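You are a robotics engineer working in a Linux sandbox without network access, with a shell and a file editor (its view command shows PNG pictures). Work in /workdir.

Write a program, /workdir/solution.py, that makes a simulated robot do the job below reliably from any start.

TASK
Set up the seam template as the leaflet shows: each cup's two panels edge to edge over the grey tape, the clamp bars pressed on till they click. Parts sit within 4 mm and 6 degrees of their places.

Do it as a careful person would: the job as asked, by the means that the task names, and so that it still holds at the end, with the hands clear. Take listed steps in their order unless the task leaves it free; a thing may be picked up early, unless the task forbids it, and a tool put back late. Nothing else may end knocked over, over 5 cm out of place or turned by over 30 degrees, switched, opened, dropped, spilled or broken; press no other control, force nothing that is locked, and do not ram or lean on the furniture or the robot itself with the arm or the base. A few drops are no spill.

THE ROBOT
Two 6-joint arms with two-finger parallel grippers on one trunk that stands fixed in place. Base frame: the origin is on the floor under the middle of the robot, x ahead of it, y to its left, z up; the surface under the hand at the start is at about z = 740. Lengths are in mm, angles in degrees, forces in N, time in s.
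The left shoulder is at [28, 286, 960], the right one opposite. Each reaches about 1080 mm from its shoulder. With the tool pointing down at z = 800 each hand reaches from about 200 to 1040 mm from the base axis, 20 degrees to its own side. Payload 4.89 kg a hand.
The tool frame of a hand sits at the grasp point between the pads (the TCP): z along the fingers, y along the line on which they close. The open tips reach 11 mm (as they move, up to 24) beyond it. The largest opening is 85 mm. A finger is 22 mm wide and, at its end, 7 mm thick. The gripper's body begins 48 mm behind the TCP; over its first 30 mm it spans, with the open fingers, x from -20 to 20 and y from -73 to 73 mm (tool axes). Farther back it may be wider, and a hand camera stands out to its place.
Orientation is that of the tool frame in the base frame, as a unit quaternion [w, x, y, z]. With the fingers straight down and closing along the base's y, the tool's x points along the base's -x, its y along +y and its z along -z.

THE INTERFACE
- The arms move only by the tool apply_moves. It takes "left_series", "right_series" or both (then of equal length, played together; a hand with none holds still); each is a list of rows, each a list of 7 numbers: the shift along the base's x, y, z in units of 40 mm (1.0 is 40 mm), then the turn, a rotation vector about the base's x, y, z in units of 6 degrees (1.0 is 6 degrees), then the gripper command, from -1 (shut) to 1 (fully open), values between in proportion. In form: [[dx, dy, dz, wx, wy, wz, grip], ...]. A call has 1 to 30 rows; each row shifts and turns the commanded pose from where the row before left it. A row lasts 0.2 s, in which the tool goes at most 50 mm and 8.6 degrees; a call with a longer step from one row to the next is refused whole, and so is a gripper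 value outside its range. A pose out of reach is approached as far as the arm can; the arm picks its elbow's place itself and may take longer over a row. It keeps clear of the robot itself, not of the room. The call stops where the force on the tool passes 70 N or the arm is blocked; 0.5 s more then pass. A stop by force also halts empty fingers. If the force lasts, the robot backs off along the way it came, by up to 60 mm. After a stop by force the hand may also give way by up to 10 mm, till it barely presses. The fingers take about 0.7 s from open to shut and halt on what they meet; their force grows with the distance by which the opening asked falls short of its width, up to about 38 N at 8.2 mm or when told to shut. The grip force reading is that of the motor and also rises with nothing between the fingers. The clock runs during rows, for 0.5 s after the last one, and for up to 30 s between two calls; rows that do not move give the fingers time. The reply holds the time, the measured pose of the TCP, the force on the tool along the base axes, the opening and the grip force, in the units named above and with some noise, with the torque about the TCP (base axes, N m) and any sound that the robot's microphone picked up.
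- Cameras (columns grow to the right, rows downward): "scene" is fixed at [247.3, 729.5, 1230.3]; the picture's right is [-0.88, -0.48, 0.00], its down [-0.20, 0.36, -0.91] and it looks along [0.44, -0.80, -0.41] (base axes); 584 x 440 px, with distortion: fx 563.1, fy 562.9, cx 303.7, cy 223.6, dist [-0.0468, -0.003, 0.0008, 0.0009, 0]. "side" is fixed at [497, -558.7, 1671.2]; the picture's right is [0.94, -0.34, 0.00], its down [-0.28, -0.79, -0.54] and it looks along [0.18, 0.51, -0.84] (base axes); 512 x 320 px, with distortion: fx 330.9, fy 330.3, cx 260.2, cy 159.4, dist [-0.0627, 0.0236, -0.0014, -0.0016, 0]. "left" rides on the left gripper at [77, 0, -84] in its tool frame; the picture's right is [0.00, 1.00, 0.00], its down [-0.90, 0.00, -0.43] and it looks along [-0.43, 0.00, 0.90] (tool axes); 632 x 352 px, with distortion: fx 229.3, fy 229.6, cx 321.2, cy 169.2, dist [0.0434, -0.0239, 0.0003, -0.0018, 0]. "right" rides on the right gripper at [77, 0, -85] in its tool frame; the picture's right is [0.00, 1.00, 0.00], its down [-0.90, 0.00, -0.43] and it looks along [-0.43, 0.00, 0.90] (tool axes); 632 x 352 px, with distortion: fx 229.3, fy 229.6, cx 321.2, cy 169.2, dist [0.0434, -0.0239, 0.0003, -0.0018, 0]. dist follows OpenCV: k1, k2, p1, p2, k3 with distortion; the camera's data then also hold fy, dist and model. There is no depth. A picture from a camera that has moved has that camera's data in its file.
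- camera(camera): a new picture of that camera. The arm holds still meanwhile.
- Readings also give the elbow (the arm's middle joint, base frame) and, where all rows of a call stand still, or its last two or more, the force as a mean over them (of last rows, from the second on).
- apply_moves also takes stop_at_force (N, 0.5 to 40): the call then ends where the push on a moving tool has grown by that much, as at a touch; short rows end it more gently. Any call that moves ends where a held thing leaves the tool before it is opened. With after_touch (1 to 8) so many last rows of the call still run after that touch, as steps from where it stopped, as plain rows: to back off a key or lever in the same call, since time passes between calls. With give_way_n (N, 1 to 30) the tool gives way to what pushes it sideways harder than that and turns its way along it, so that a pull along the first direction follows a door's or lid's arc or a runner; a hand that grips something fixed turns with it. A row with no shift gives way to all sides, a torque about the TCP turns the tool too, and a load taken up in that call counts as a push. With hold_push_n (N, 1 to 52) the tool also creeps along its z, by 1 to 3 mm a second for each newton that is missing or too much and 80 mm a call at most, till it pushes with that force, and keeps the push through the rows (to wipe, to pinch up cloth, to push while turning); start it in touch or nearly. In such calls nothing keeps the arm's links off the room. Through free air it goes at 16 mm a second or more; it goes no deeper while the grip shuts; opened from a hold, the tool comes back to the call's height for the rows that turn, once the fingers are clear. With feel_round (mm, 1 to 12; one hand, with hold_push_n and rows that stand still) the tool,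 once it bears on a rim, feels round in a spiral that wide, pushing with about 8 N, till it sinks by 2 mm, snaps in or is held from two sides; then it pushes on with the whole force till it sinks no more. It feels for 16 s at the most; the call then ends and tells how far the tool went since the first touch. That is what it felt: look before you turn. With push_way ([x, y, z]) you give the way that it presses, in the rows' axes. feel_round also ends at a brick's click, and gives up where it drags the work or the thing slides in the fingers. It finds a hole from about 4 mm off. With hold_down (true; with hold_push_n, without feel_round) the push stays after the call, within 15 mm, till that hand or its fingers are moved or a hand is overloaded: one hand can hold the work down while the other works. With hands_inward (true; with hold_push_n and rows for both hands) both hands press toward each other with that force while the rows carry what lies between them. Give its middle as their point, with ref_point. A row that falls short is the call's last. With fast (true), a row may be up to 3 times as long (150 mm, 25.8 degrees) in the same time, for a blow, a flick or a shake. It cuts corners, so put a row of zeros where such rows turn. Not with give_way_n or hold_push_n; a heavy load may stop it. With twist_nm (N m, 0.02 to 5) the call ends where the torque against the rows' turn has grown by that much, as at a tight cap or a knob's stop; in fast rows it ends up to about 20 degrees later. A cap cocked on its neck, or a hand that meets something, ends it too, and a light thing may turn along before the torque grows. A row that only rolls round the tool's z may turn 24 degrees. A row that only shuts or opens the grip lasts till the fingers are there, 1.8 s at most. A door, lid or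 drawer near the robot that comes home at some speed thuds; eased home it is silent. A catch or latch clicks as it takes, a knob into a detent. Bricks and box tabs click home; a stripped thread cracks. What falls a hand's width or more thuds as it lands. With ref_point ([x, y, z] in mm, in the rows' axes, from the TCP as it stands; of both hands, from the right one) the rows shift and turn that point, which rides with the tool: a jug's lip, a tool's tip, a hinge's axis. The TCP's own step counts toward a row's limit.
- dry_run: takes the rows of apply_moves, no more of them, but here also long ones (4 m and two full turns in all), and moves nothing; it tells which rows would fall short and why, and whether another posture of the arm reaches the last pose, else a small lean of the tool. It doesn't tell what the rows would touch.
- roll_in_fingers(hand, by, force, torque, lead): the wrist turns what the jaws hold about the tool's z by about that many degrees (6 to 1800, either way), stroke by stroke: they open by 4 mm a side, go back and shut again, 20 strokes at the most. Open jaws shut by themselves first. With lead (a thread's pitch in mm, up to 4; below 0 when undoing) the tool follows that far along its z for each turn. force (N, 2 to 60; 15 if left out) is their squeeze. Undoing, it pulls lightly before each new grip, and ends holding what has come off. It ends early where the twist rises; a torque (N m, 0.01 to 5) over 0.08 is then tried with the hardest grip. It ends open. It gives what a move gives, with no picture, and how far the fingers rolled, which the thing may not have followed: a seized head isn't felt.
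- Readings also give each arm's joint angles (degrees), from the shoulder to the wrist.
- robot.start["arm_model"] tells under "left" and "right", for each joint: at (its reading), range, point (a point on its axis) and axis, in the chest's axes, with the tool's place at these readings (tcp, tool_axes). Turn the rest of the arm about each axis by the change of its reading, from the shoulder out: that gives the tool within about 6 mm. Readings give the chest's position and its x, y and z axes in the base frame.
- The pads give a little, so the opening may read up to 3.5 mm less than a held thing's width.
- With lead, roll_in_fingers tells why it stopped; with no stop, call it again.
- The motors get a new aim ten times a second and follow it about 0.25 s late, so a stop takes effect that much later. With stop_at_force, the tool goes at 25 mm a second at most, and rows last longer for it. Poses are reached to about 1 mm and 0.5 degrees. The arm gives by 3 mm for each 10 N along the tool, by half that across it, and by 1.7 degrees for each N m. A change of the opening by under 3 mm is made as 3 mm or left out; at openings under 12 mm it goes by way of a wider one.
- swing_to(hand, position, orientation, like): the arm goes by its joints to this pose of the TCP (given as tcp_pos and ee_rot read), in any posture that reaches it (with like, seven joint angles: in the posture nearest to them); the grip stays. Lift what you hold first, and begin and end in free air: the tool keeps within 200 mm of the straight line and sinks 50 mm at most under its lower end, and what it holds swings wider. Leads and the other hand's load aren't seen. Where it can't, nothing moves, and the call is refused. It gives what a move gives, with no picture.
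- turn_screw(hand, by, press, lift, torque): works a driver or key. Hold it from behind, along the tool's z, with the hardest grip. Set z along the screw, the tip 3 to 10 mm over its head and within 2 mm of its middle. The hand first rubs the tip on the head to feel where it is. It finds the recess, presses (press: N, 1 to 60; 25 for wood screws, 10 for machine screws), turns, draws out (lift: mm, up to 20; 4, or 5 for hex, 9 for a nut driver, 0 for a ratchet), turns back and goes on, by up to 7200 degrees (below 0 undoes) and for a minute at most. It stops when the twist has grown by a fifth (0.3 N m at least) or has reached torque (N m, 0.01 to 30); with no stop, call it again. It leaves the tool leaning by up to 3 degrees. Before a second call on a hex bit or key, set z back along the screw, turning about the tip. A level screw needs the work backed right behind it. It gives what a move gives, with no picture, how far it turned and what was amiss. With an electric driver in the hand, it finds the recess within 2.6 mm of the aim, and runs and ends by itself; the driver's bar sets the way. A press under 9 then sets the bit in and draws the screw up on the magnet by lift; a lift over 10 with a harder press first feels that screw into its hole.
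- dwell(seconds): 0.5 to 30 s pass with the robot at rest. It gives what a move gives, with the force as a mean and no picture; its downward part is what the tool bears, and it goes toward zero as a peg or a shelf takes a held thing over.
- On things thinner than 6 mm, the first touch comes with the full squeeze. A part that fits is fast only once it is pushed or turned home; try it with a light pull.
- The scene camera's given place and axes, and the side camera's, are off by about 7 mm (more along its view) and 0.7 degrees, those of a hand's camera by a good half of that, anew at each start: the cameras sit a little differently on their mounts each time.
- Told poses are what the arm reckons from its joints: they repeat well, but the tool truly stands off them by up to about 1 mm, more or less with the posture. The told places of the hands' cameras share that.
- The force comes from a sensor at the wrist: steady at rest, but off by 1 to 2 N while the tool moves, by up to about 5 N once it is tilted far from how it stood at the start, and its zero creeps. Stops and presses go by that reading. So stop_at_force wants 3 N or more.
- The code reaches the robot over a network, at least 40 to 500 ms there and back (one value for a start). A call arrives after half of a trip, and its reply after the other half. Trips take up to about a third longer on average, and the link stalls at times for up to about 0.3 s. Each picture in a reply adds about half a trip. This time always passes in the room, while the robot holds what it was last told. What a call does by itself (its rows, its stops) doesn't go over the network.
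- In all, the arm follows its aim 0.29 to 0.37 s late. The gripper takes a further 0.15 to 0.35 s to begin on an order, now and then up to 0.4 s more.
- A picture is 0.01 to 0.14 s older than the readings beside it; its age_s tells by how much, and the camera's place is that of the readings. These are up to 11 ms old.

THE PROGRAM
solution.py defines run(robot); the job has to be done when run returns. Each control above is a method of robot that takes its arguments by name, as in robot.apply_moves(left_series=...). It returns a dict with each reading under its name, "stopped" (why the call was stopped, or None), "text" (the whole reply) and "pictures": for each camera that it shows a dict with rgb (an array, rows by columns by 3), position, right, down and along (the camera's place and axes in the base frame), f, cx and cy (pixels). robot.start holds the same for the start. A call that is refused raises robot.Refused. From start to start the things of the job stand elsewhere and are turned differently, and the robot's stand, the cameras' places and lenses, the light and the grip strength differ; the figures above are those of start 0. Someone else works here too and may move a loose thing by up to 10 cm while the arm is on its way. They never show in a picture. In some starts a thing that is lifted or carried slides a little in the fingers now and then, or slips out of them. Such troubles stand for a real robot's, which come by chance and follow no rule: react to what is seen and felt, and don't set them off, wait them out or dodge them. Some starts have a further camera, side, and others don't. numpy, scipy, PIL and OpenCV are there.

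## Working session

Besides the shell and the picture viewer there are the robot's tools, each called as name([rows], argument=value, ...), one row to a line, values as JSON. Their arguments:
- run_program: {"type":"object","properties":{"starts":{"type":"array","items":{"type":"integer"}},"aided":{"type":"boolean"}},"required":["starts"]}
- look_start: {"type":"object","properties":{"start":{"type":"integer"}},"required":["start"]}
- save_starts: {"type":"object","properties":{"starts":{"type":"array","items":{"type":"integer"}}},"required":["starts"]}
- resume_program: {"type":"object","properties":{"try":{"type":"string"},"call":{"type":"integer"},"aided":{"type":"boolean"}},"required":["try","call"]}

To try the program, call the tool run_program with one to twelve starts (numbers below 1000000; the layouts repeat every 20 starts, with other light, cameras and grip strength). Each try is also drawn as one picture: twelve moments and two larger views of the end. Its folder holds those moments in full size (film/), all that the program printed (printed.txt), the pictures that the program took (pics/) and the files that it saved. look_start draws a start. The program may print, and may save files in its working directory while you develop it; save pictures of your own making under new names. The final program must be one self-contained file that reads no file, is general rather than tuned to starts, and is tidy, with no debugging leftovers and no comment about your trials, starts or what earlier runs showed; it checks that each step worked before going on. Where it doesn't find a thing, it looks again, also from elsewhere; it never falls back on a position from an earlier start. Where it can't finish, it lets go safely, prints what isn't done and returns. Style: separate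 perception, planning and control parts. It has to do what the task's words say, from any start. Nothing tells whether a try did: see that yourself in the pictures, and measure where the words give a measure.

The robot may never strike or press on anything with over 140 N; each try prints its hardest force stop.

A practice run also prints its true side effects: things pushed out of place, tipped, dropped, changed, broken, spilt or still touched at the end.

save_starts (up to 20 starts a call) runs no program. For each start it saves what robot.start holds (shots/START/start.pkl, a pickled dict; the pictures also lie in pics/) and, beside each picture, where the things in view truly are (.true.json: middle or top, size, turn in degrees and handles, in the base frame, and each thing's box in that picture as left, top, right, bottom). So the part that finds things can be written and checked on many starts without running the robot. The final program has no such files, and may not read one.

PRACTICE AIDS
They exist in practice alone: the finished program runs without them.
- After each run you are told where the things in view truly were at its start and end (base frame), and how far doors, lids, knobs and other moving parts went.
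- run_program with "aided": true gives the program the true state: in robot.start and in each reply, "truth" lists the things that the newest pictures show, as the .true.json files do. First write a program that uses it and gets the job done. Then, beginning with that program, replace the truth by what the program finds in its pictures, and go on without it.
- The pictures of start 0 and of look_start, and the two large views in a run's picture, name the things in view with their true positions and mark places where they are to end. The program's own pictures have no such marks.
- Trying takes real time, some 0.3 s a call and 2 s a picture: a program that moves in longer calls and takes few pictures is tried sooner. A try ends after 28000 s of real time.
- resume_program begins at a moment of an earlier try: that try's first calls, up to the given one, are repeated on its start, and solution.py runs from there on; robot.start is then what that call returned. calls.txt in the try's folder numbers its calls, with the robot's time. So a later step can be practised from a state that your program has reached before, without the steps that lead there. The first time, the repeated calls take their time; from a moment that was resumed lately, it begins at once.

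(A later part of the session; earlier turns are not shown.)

View /workdir/tmp/m0.png

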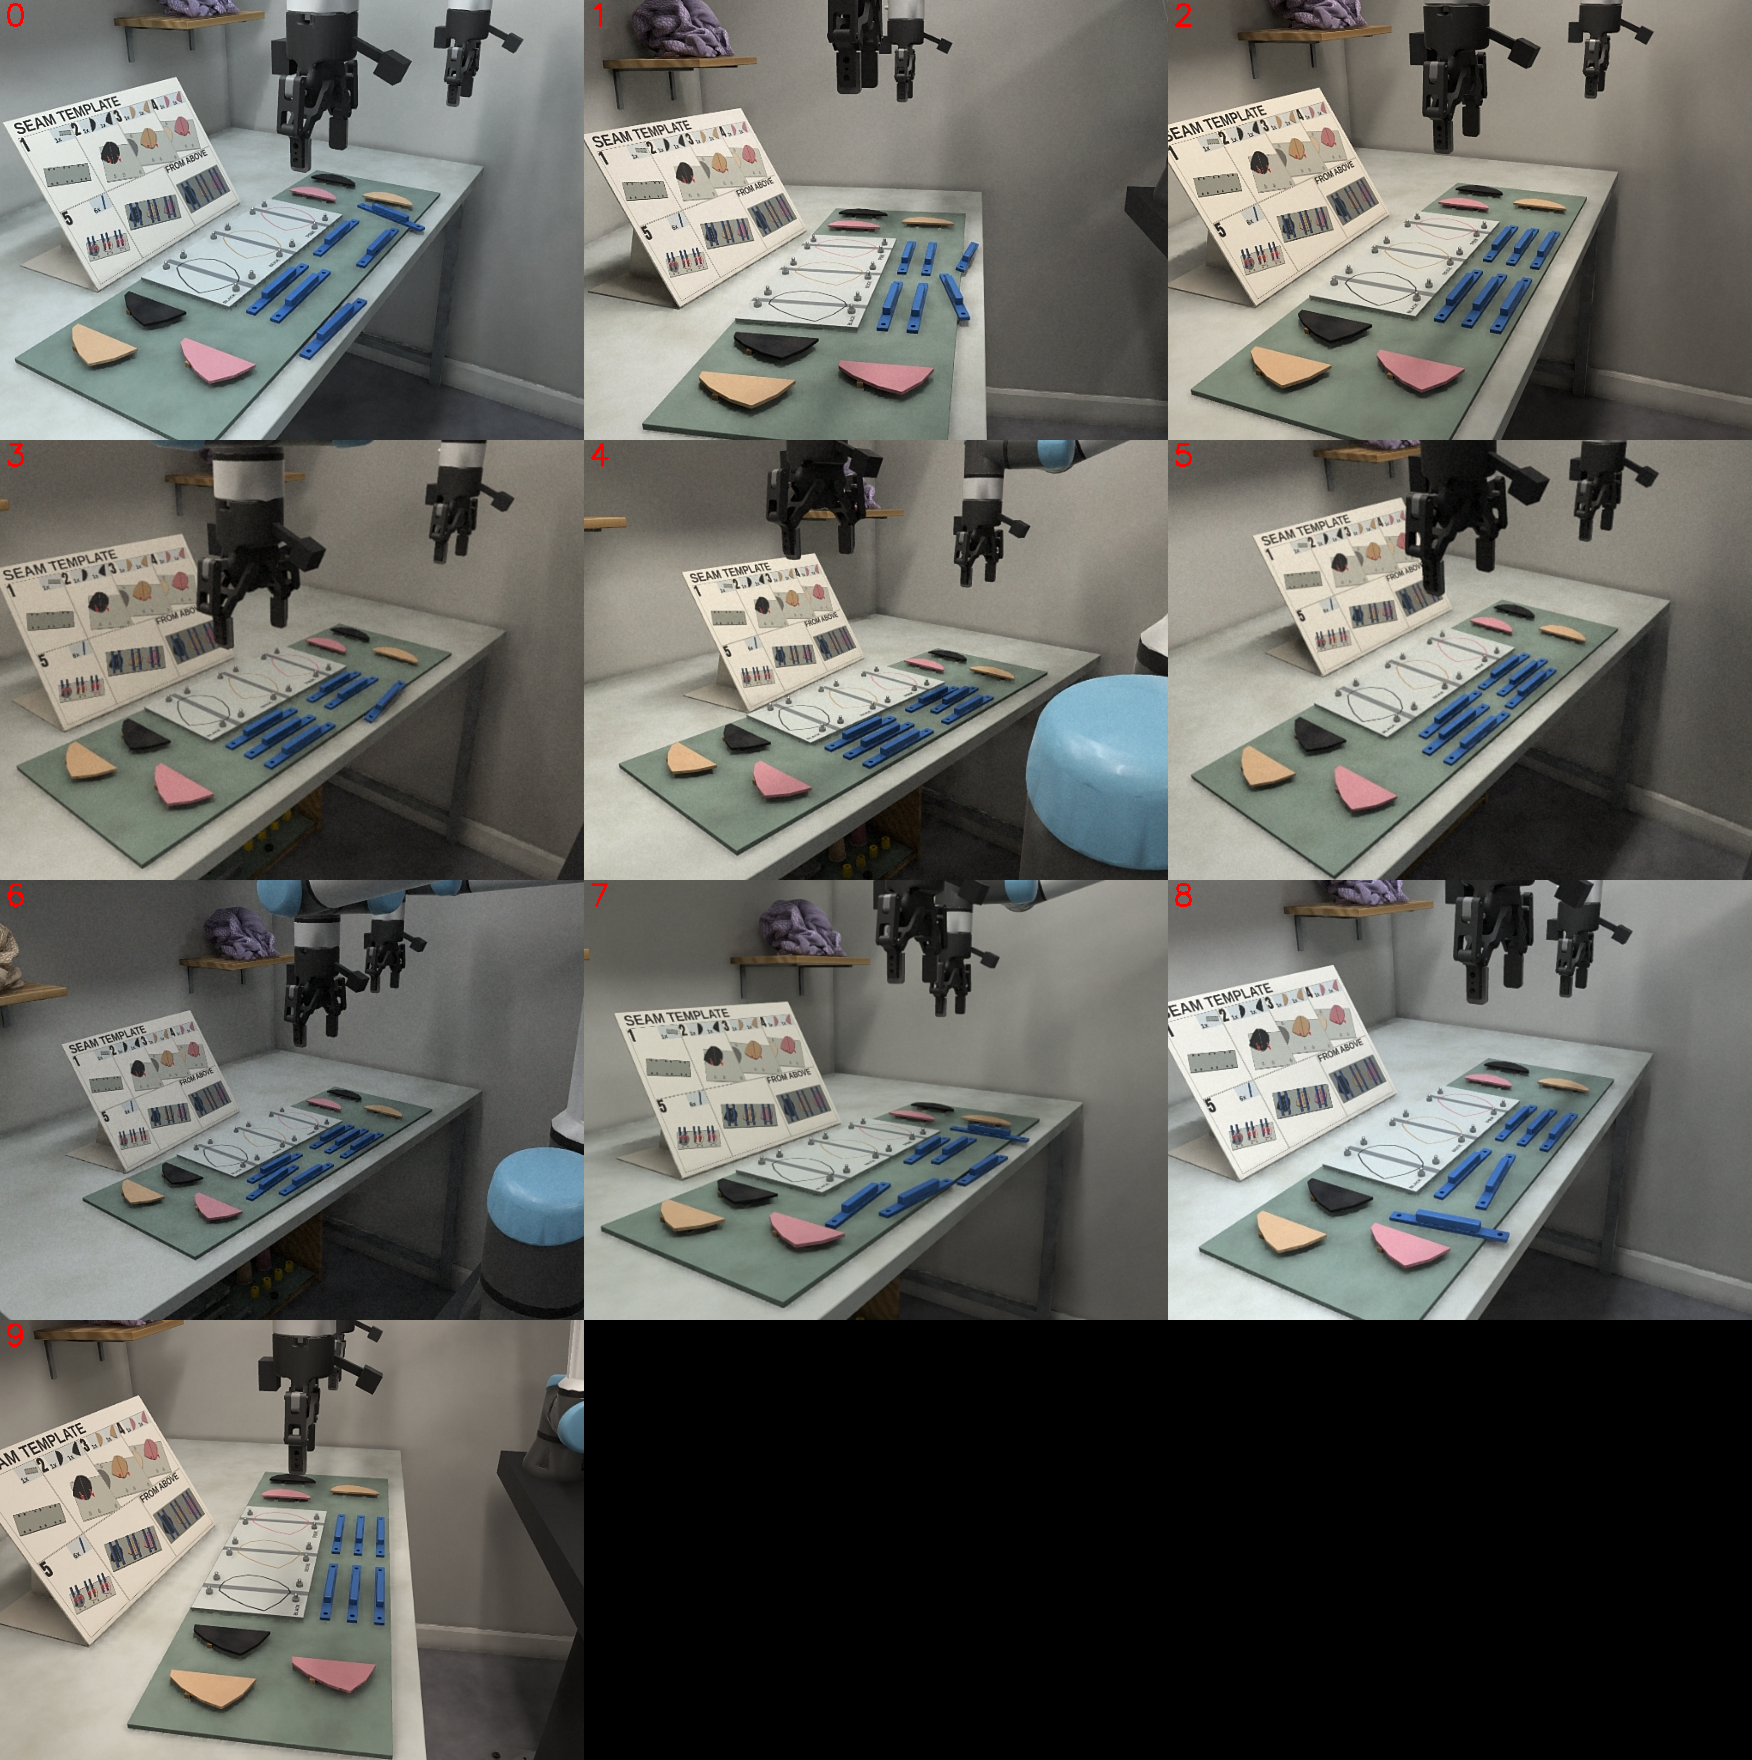

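View /workdir/tmp/m1.png

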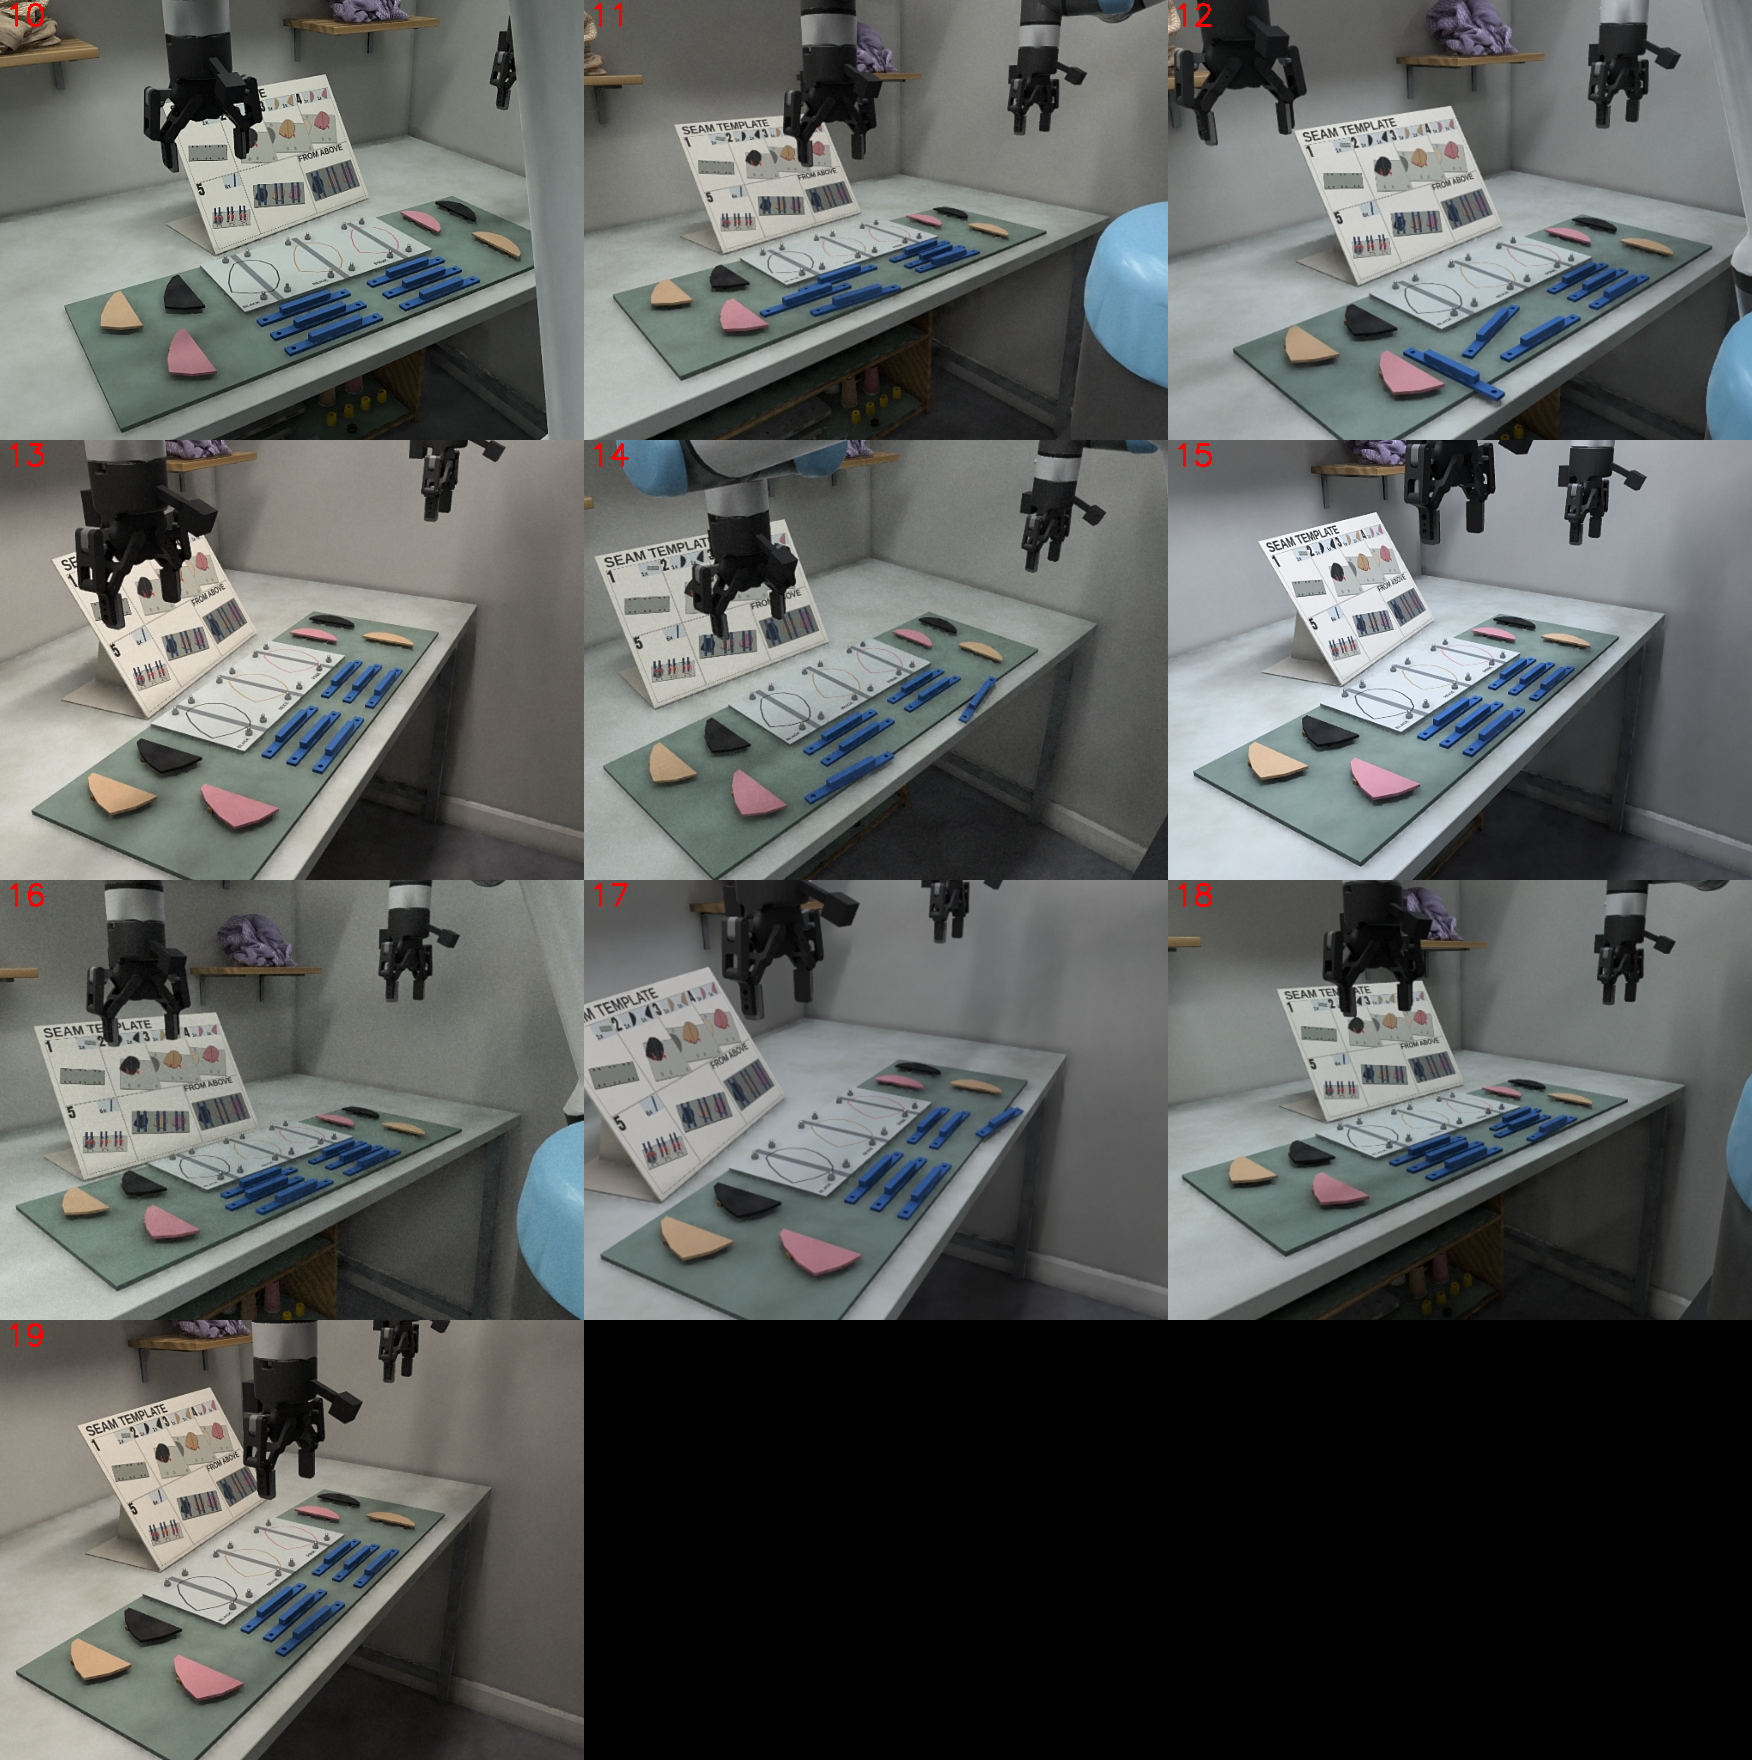

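```bash
cd /workdir; python3 -c "
import cv2,pickle,json,glob,numpy as np
for i in range(20):
    seen={}
    for f in glob.glob(f'shots/{i}/pics/*.true.json'):
        for t in json.load(open(f))['things']:
            seen[(t['name'],tuple(t['centre']))]=t
    T=[t for t in seen.values() if t['name']=='seam template'][0]
    c=np.array(T['centre'])
    print(i,'T',T['centre'],T['yaw'],len(seen))
    for k,t in sorted(seen.items()):
        d=np.array(t['centre'])-c
        if t['name']=='clamp bar':
            if not (t['yaw']==0 and d[0] in (-123,-165,-207) and abs(d[1])==105): print('    bar',d,t['yaw'],t['tilt'],t['foot_top_z'])
        elif 'panel' in t['name']:
            if not (t['yaw']==-90 and (d[0],abs(d[1])) in ((10,270),(10,370),(-145,320))): print('    ',t['name'],d,t['yaw'],t['tilt'])
"
```

```text
0 T [785.0, -45.0, 759.0] -90.0 14
    bar [-244.  147.  -10.] 176.0 0 [740.0, 759.0]
    bar [-175. -241.   -2.] -108.0 0 [748.0, 767.0]
1 T [785.0, 5.0, 759.0] -90.0 14
    bar [-237. -132.   -4.] 171.0 15 [740.0, 769.0]
    bar [-216.   57.   -2.] -166.0 0 [748.0, 767.0]
2 T [785.0, 5.0, 759.0] -90.0 14
3 T [785.0, 5.0, 759.0] -90.0 14
    bar [-233. -119.   -4.] 9.0 18 [740.0, 770.0]
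4 T [685.0, 5.0, 759.0] -90.0 14
    bar [-160. -131.   -2.] -177.0 0 [748.0, 767.0]
5 T [785.0, 5.0, 759.0] -90.0 14
    bar [-199.  -79.   -2.] 0.0 0 [748.0, 767.0]
    bar [-130.   75.   -2.] -178.0 0 [748.0, 767.0]
6 T [785.0, 55.0, 759.0] -90.0 14
    bar [-162.  158.   -2.] -174.0 0 [748.0, 767.0]
7 T [735.0, 55.0, 759.0] -90.0 14
    bar [-242.  -56.  -10.] 176.0 0 [740.0, 759.0]
    bar [-214.  124.   -2.] 173.0 0 [748.0, 767.0]
    bar [-177. -238.   -2.] 90.0 0 [748.0, 767.0]
    bar [-155.  189.   -2.] -174.0 0 [748.0, 767.0]
    bar [-122.  -80.   -2.] 2.0 0 [748.0, 767.0]
8 T [785.0, 55.0, 759.0] -90.0 14
    bar [-178.  102.   -2.] 9.0 0 [748.0, 767.0]
    bar [-171.  243.   -2.] 100.0 0 [748.0, 767.0]
9 T [685.0, 5.0, 759.0] -90.0 15
10 T [785.0, 5.0, 759.0] -90.0 14
11 T [785.0, 105.0, 759.0] -90.0 14
    bar [-212.  136.   -2.] 173.0 0 [748.0, 767.0]
    bar [-199. -105.   -2.] -4.0 0 [748.0, 767.0]
    bar [-155.  194.   -2.] -2.0 0 [748.0, 767.0]
12 T [685.0, 5.0, 759.0] -90.0 14
    bar [-179.  260.   -2.] 93.0 0 [748.0, 767.0]
    bar [-141.  139.   -2.] -162.0 0 [748.0, 767.0]
13 T [785.0, 5.0, 759.0] -90.0 14
14 T [785.0, 105.0, 759.0] -90.0 15
    bar [-240. -152.   -5.] 12.0 12 [740.0, 769.0]
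    bar [-219.  179.   -2.] 173.0 0 [748.0, 767.0]
15 T [785.0, 5.0, 759.0] -90.0 14
16 T [785.0, 5.0, 759.0] -90.0 15
    bar [-162.  128.   -2.] -179.0 0 [748.0, 767.0]
17 T [735.0, -45.0, 759.0] -90.0 15
    bar [-237. -181.   -4.] 168.0 14 [740.0, 770.0]
18 T [785.0, 5.0, 759.0] -90.0 14
    bar [-216. -130.   -2.] -177.0 0 [748.0, 767.0]
    bar [-129. -130.   -2.] -177.0 0 [748.0, 767.0]
19 T [785.0, 5.0, 759.0] -90.0 14
    bar [-205.  124.   -2.] -3.0 0 [748.0, 767.0]
```

```bash
cd /workdir; grep -A16 -E -e '--- (9|14) ' tmp/layouts.txt | cut -c1-150 | grep -v -E 'clamp|panel'; cat > lib0.py <<'EOF'
import numpy as np, pickle
from scipy.spatial.transform import Rotation as Rot

def qrot(q): return Rot.from_quat([q[1],q[2],q[3],q[0]])
DOWN=Rot.from_quat([0,1,0,0])
def down(yaw=0,pitch=0): return Rot.from_euler('z',yaw,degrees=True)*Rot.from_euler('y',pitch,degrees=True)*DOWN
class R:
    def __init__(s,robot):
        s.r=robot; s.last=robot.start; s.grip={'left':1.,'right':1.}; s.log=[]
    def pose(s,h): return np.array(s.last[h+'_tcp_pos'],float),qrot(s.last[h+'_ee_rot'])
    def rows(s,h,p,r,g,step=40,hold=0):
        p0,r0=s.pose(h)
        d=np.array(p,float)-p0; w=np.degrees((r*r0.inv()).as_rotvec())
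        n=int(max(1,np.ceil(np.linalg.norm(d)/step),np.ceil(np.linalg.norm(w)/8)))
        return [list(d/n/40)+list(w/n/6)+[g]]*n+[[0]*6+[g]]*hold
    def go(s,h,p=None,r=None,g=None,step=40,hold=0,tag='',**k):
        if g is not None: s.grip[h]=g
        if p is None: p=s.pose(h)[0]
        if r is None: r=s.pose(h)[1]
        rows=s.rows(h,p,r,s.grip[h],step,hold)
        for i in range(0,len(rows),30):
            s.last=s.r.apply_moves(**{h+'_series':[[float(x) for x in q] for q in rows[i:i+30]]},**k)
        s.show(h,tag,p)
        return s.last
    def raw(s,h,rows,tag='',**k):
        s.grip[h]=rows[-1][-1]
        s.last=s.r.apply_moves(**{h+'_series':[[float(x) for x in q] for q in rows]},**k)
        s.show(h,tag); return s.last
    def show(s,h,tag,p=None):
        L=s.last
        print(tag,h,'t',L['t'],'want',None if p is None else np.round(p,1),'at',L[h+'_tcp_pos'],L[h+'_ee_rot'],'F',L[h+'_ft_force'],'T',L[h+'_torque'],'gap',L[h+'_finger_gap'],L[h+'_gripper_force'],'stop',L['stopped'],list(L.get('pictures',{})))
    def pic(s,c,tag=''):
        o=s.r.camera(camera=c); s.log.append((tag,c,o)); return o
    def save(s): pickle.dump(s.log,open('log.pkl','wb'))
EOF
cat lib0.py > solution.py; cat >> solution.py <<'EOF'

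def run(robot):
    r=R(robot)
    print(robot.start['truth'])
    h='left'
    o=r.go(h,[760,90,900],down())
    print(o['text']); print(o.keys())
    o=r.pic(h,'a'); print(o['text']); print(o.keys())
    r.go(h,[800,85,830],down()); r.pic(h,'b')
    r.go(h,[800,85,830],down(),g=-1,hold=4); r.pic(h,'b')
    r.go(h,[785,85,830],down(90),g=1); r.pic(h,'c')
    r.go(h,[785,85,830],down(-90),g=1); r.pic(h,'d')
    r.go(h,[810,225,810],down()); r.pic(h,'e')
    r.go(h,[660,60,810],down(-90)); r.pic(h,'f')
    r.go(h,[750,-45,950],down(0,-35)); r.pic(h,'g')
    r.go(h,[830,-45,900],down(0,-35)); r.pic(h,'g')
    r.go(h,[650,300,950],down(0))
    h='right'
    r.go(h,[810,-315,810],down()); r.pic(h,'e')
    r.go(h,[790,-45,930],down(0,20)); r.pic(h,'e')
    r.go(h,[650,-300,950],down(0))
    r.save()
EOF
```

```text
--- 9 ['scene', 'right', 'left', 'side'] [599.3, 193.2, 1017.5] [598.2, -329.4, 1008.5] [ 510.9  851.8 1252.5] {'scene': ((440, 584, 3), 526.7), 'righ
   seam template [685.0, 5.0, 759.0] [390.0, 180.0, 22.0] -90.0 0 [748.0, 770.0] 
   seam template board [620.0, 5.0, 748.0] [860.0, 320.0, 16.0] -90.0 0 [740.0, 756.0] 
   seam template leaflet [955.0, 77.0, 873.0] [420.0, 193.0, 265.0] -100.0 0 [740.0, 1005.0] 
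--- 10 ['scene', 'right', 'left', 'side'] [660.0, 254.7, 1028.4] [699.4, -384.4, 1010.1] [  -8.   519.8 1252.2] {'scene': ((440, 584, 3), 588.5), 'rig
--
--- 14 ['scene', 'right', 'left', 'side'] [687.7, 352.1, 1000.5] [525.4, -195.4, 996.6] [ 114.3  727.  1291.6] {'scene': ((440, 584, 3), 529.6), 'righ
   seam template [785.0, 105.0, 759.0] [390.0, 180.0, 22.0] -90.0 0 [748.0, 770.0] 
   seam template board [720.0, 105.0, 748.0] [860.0, 320.0, 16.0] -90.0 0 [740.0, 756.0] 
   seam template leaflet [1058.0, 177.0, 873.0] [420.0, 193.0, 265.0] -95.0 0 [740.0, 1005.0] 
--- 15 ['scene', 'right', 'left', 'side'] [573.5, 224.9, 1077.3] [573.3, -196.1, 1011.0] [ 210.3  749.2 1176. ] {'scene': ((440, 584, 3), 544.3), 'rig
```

run_program(starts=[0], aided=true)

```text
start 0: the program ran to its end; ended at 42 s after 24 calls; force stops 0; side effects: none; picture: runs/003_start0/film.png
truly, at the start (base frame, mm): wide cup panel middle [795.0, 225.0, 758.0], turned -90.0 degrees; slim cup panel middle [795.0, -415.0, 758.0], turned -90.0 degrees; wide cup panel middle [795.0, 325.0, 758.0], turned -90.0 degrees; slim cup panel middle [640.0, -365.0, 758.0], turned -90.0 degrees; wide cup panel middle [640.0, 275.0, 758.0], turned -90.0 degrees; slim cup panel middle [795.0, -315.0, 758.0], turned -90.0 degrees; clamp bar middle [662.0, 60.0, 757.0], turned 0.0 degrees; clamp bar middle [662.0, -150.0, 757.0], turned 0.0 degrees; clamp bar middle [620.0, 60.0, 757.0], turned 0.0 degrees; clamp bar middle [610.0, -286.0, 757.0], turned -108.0 degrees; clamp bar middle [541.0, 102.0, 749.0], turned 176.0 degrees; clamp bar middle [578.0, -150.0, 757.0], turned 0.0 degrees; seam template board middle [720.0, -45.0, 748.0], turned -90.0 degrees; seam template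 middle [785.0, -45.0, 759.0], turned -90.0 degrees
truly, at the end (base frame, mm): wide cup panel middle [795.0, 225.0, 758.0], turned -90.0 degrees; slim cup panel middle [795.0, -415.0, 758.0], turned -90.0 degrees; wide cup panel middle [795.0, 325.0, 758.0], turned -90.0 degrees; slim cup panel middle [640.0, -365.0, 758.0], turned -90.0 degrees; wide cup panel middle [640.0, 275.0, 758.0], turned -90.0 degrees; slim cup panel middle [795.0, -315.0, 758.0], turned -90.0 degrees; clamp bar middle [662.0, 60.0, 757.0], turned 0.0 degrees; clamp bar middle [662.0, -150.0, 757.0], turned 0.0 degrees; clamp bar middle [620.0, 60.0, 757.0], turned 0.0 degrees; clamp bar middle [610.0, -286.0, 757.0], turned -108.0 degrees; clamp bar middle [541.0, 102.0, 749.0], turned 176.0 degrees; clamp bar middle [578.0, -150.0, 757.0], turned 0.0 degrees; seam template board middle [720.0, -45.0, 748.0], turned -90.0 degrees; seam template middle [785.0, -45.0, 759.0], turned -90.0 degrees
ft joints allow a turn about the tool's z of: [190.0, -160.0]
chest position: [0.1, -0.1, 960.2]
chest axes: [[1.0, -0.0001, -0.0001], [0.0001, 1.0, 0.0], [0.0001, 0.0, 1.0]]
dict_keys(['stopped', 'text', 't', 'left_tcp_pos', 'left_ee_rot', 'left_ft_force', 'left_torque', 'left_finger_gap', 'left_gripper_force', 'left_joint angles', 'left_elbow', 'right_tcp_pos', 'right_ee_rot', 'right_ft_force', 'right_torque', 'right_finger_gap', 'right_gripper_force', 'right_joint angles', 'right_elbow', "left joints allow a turn about the tool's z of", 'chest position', 'chest axes', 'truth', 'pictures'])
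taken
dict_keys(['stopped', 'text', 'taken', 'truth', 'pictures'])
 left t 4.2 want [800  85 830] at [800.4, 85.8, 829.7] [-0.001, 0.0, 1.0, 0.0] F [0.0, 0.2, -0.4] T [-0.05, -0.01, 0.02] gap 85.1 0.0 stop None []
 left t 6.5 want [800  85 830] at [799.9, 84.2, 830.3] [0.0, 0.0, 1.0, 0.0] F [-0.2, 0.3, -0.7] T [-0.07, -0.01, 0.02] gap 0.0 29.8 stop None []
 left t 10.3 want [785  85 830] at [785.5, 85.7, 829.6] [-0.001, 0.707, -0.707, -0.001] F [0.1, 0.2, -0.2] T [-0.05, 0.01, 0.0] gap 85.1 0.1 stop None []
 left t 16.2 want [785  85 830] at [785.3, 85.5, 830.1] [0.0, 0.707, 0.707, -0.002] F [-0.2, 0.0, -0.3] T [-0.01, -0.03, 0.01] gap 85.1 0.0 stop None []
 left t 19.9 want [810 225 810] at [811.0, 224.4, 809.7] [0.0, 0.001, 1.0, -0.001] F [-0.4, -0.1, -0.1] T [0.0, -0.07, -0.01] gap 85.1 0.0 stop None []
 left t 23.7 want [660  60 810] at [659.7, 60.1, 809.8] [0.0, 0.706, 0.708, 0.003] F [-0.1, 0.2, -0.1] T [-0.07, 0.01, 0.01] gap 85.1 0.0 stop None []
 left t 27.4 want [750 -45 950] at [749.4, -45.1, 950.8] [0.302, 0.001, 0.953, -0.001] F [-0.2, 0.4, 0.6] T [-0.13, 0.02, -0.11] gap 85.1 0.0 stop None []
 left t 29.4 want [830 -45 900] at [830.6, -44.9, 899.6] [0.3, 0.0, 0.954, 0.001] F [0.0, 0.5, 0.5] T [-0.14, 0.04, -0.12] gap 85.1 0.0 stop None []
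 left t 32.7 want [650 300 950] at [649.3, 299.3, 950.2] [0.003, 0.003, 1.0, -0.001] F [-0.4, 0.3, 0.3] T [-0.05, -0.05, -0.02] gap 85.1 0.0 stop None []
 right t 35.7 want [ 810 -315  810] at [809.0, -315.2, 809.8] [-0.003, -0.001, 1.0, 0.0] F [-0.5, -0.7, 0.4] T [0.08, -0.09, 0.01] gap 85.1 0.0 stop None []
 right t 39.1 want [790 -45 930] at [789.8, -50.5, 927.4] [-0.166, 0.001, 0.986, -0.002] F [-0.4, 0.3, 0.3] T [-0.05, -0.07, 0.02] gap 85.1 0.0 stop None []
 right t 42.3 want [ 650 -300  950] at [649.6, -300.7, 950.3] [-0.001, -0.001, 1.0, 0.003] F [-0.2, -0.1, 0.3] T [0.03, -0.03, 0.01] gap 85.1 0.1 stop None []
```

```bash
cd /workdir; ls runs/003_start0 runs/003_start0/pics; head -c 3500 runs/003_start0/printed.txt | tail -c 1800; cat runs/003_start0/calls.txt | cut -c1-200 | head; cat > mont.py <<'EOF'
import sys,cv2,numpy as np
out=sys.argv[1]; sc=float(sys.argv[2]); nc=int(sys.argv[3]); fs=sys.argv[4:]
ims=[]
for f in fs:
    im=cv2.imread(f); im=cv2.resize(im,None,fx=sc,fy=sc,interpolation=cv2.INTER_CUBIC)
    cv2.putText(im,f.split('/')[-1][:-4],(5,18),0,.6,(0,255,255),1); ims.append(im)
H=max(i.shape[0] for i in ims); W=max(i.shape[1] for i in ims)
ims=[np.pad(i,((0,H-i.shape[0]),(0,W-i.shape[1]),(0,0))) for i in ims]
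while len(ims)%nc: ims.append(ims[0]*0)
cv2.imwrite(out,np.vstack([np.hstack(ims[i:i+nc]) for i in range(0,len(ims),nc)]))
EOF
python3 mont.py tmp/a.png 1.4 2 $(ls runs/003_start0/pics/*_left.png | tail -9 | head -6);  python3 mont.py tmp/b.png 1.4 2 $(ls runs/003_start0/pics/*_left.png | tail -3) $(ls runs/003_start0/pics/*_right.png | tail -2)
```

```text
runs/003_start0:
calls.txt
film
film.png
log.pkl
pics
printed.txt
solution.py

runs/003_start0/pics:
000_left.json
000_left.png
000_right.json
000_right.png
000_scene.json
000_scene.png
000_side.json
000_side.png
002_left.json
002_left.png
004_left.json
004_left.png
007_left.json
007_left.png
009_left.json
009_left.png
012_left.json
012_left.png
014_left.json
014_left.png
017_left.json
017_left.png
019_left.json
019_left.png
022_left.json
022_left.png
026_right.json
026_right.png
028_right.json
028_right.png
, {'name': 'seam template board', 'centre': [720.0, -45.0, 748.0], 'size': [860.0, 320.0, 16.0], 'yaw': -90.0, 'tilt': 0, 'foot_top_z': [740.0, 756.0]}, {'name': 'seam template', 'centre': [785.0, -45.0, 759.0], 'size': [390.0, 180.0, 22.0], 'yaw': -90.0, 'tilt': 0, 'foot_top_z': [748.0, 770.0]}]
 left t 2.3 want [760  90 900] at [759.9, 89.6, 900.2] [-0.001, 0.0, 1.0, 0.0] F [0.0, 0.2, -0.3] T [-0.06, 0.0, -0.01] gap 85.1 0.0 stop None []
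t: 2.3
left_tcp_pos: [759.9, 89.6, 900.2]
left_ee_rot: [-0.001, 0.0, 1.0, 0.0]
left_ft_force: [0.0, 0.2, -0.3]
left_torque: [-0.06, 0.0, -0.01]
left_finger_gap: 85.1
left_gripper_force: 0.0
left_joint angles: [15.3, 43.3, 0.0, 65.5, 108.7, 90.0, 15.3]
left_elbow: [340.3, 336.0, 1269.0]
right_tcp_pos: [504.8, -328.3, 1002.4]
right_ee_rot: [0.0, -0.001, 1.0, 0.0]
right_ft_force: [-0.2, -0.2, 0.5]
right_torque: [0.03, -0.03, 0.0]
right_finger_gap: 85.1
right_gripper_force: 0.0
right_joint angles: [-5.5, -4.4, 0.0, 115.2, 110.8, 90.0, -5.6]
right_elbow: [28.1, -409.9, 1384.0]
left joints allow a turn about the tool's z of: [190.0, -160.0]
chest position: [0.1, -0.1, 960.2]
chest axes: [[1.0, -0.0001, -0.0001], [0.0001, 1.0, 0.0], [0.0001, 0.0, 1.0]]
dict_keys(['stopped', 'text', 't', 'left_tcp_pos', 'left_ee_rot', 'left_ft_force', 'left_torque', 'left_finger_gap', 'left_gripper_force', 'left_joint angles', 'left_elbow', 'right_tcp_pos', 'right_ee_rot', 'right_ft_force', 'right_torque', 'right_finger_gap', 'right_gripper_force', 'right_joint angles', 'right_elbow', "left joints allow a turn about the tool's z of", 'chest position', 'chest axes', 'truth', 'pictures'])
taken
dict_keys(['stopped', 'text', 'taken', 'truth', 'pictures'])
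 left t 4.2 want [800  85 830] at [800.4, 85.8, 829.7] [-0.001, 0.0, 1.0, 0.0] F [0.0, 0.2, -0.4] T [-0.05, 1 2.3 s apply_moves
2 2.5 s camera
3 4.2 s apply_moves
4 4.5 s camera
5 6.5 s apply_moves
6 6.8 s camera
7 10.3 s apply_moves
8 10.5 s camera
9 16.2 s apply_moves
10 16.5 s camera
```

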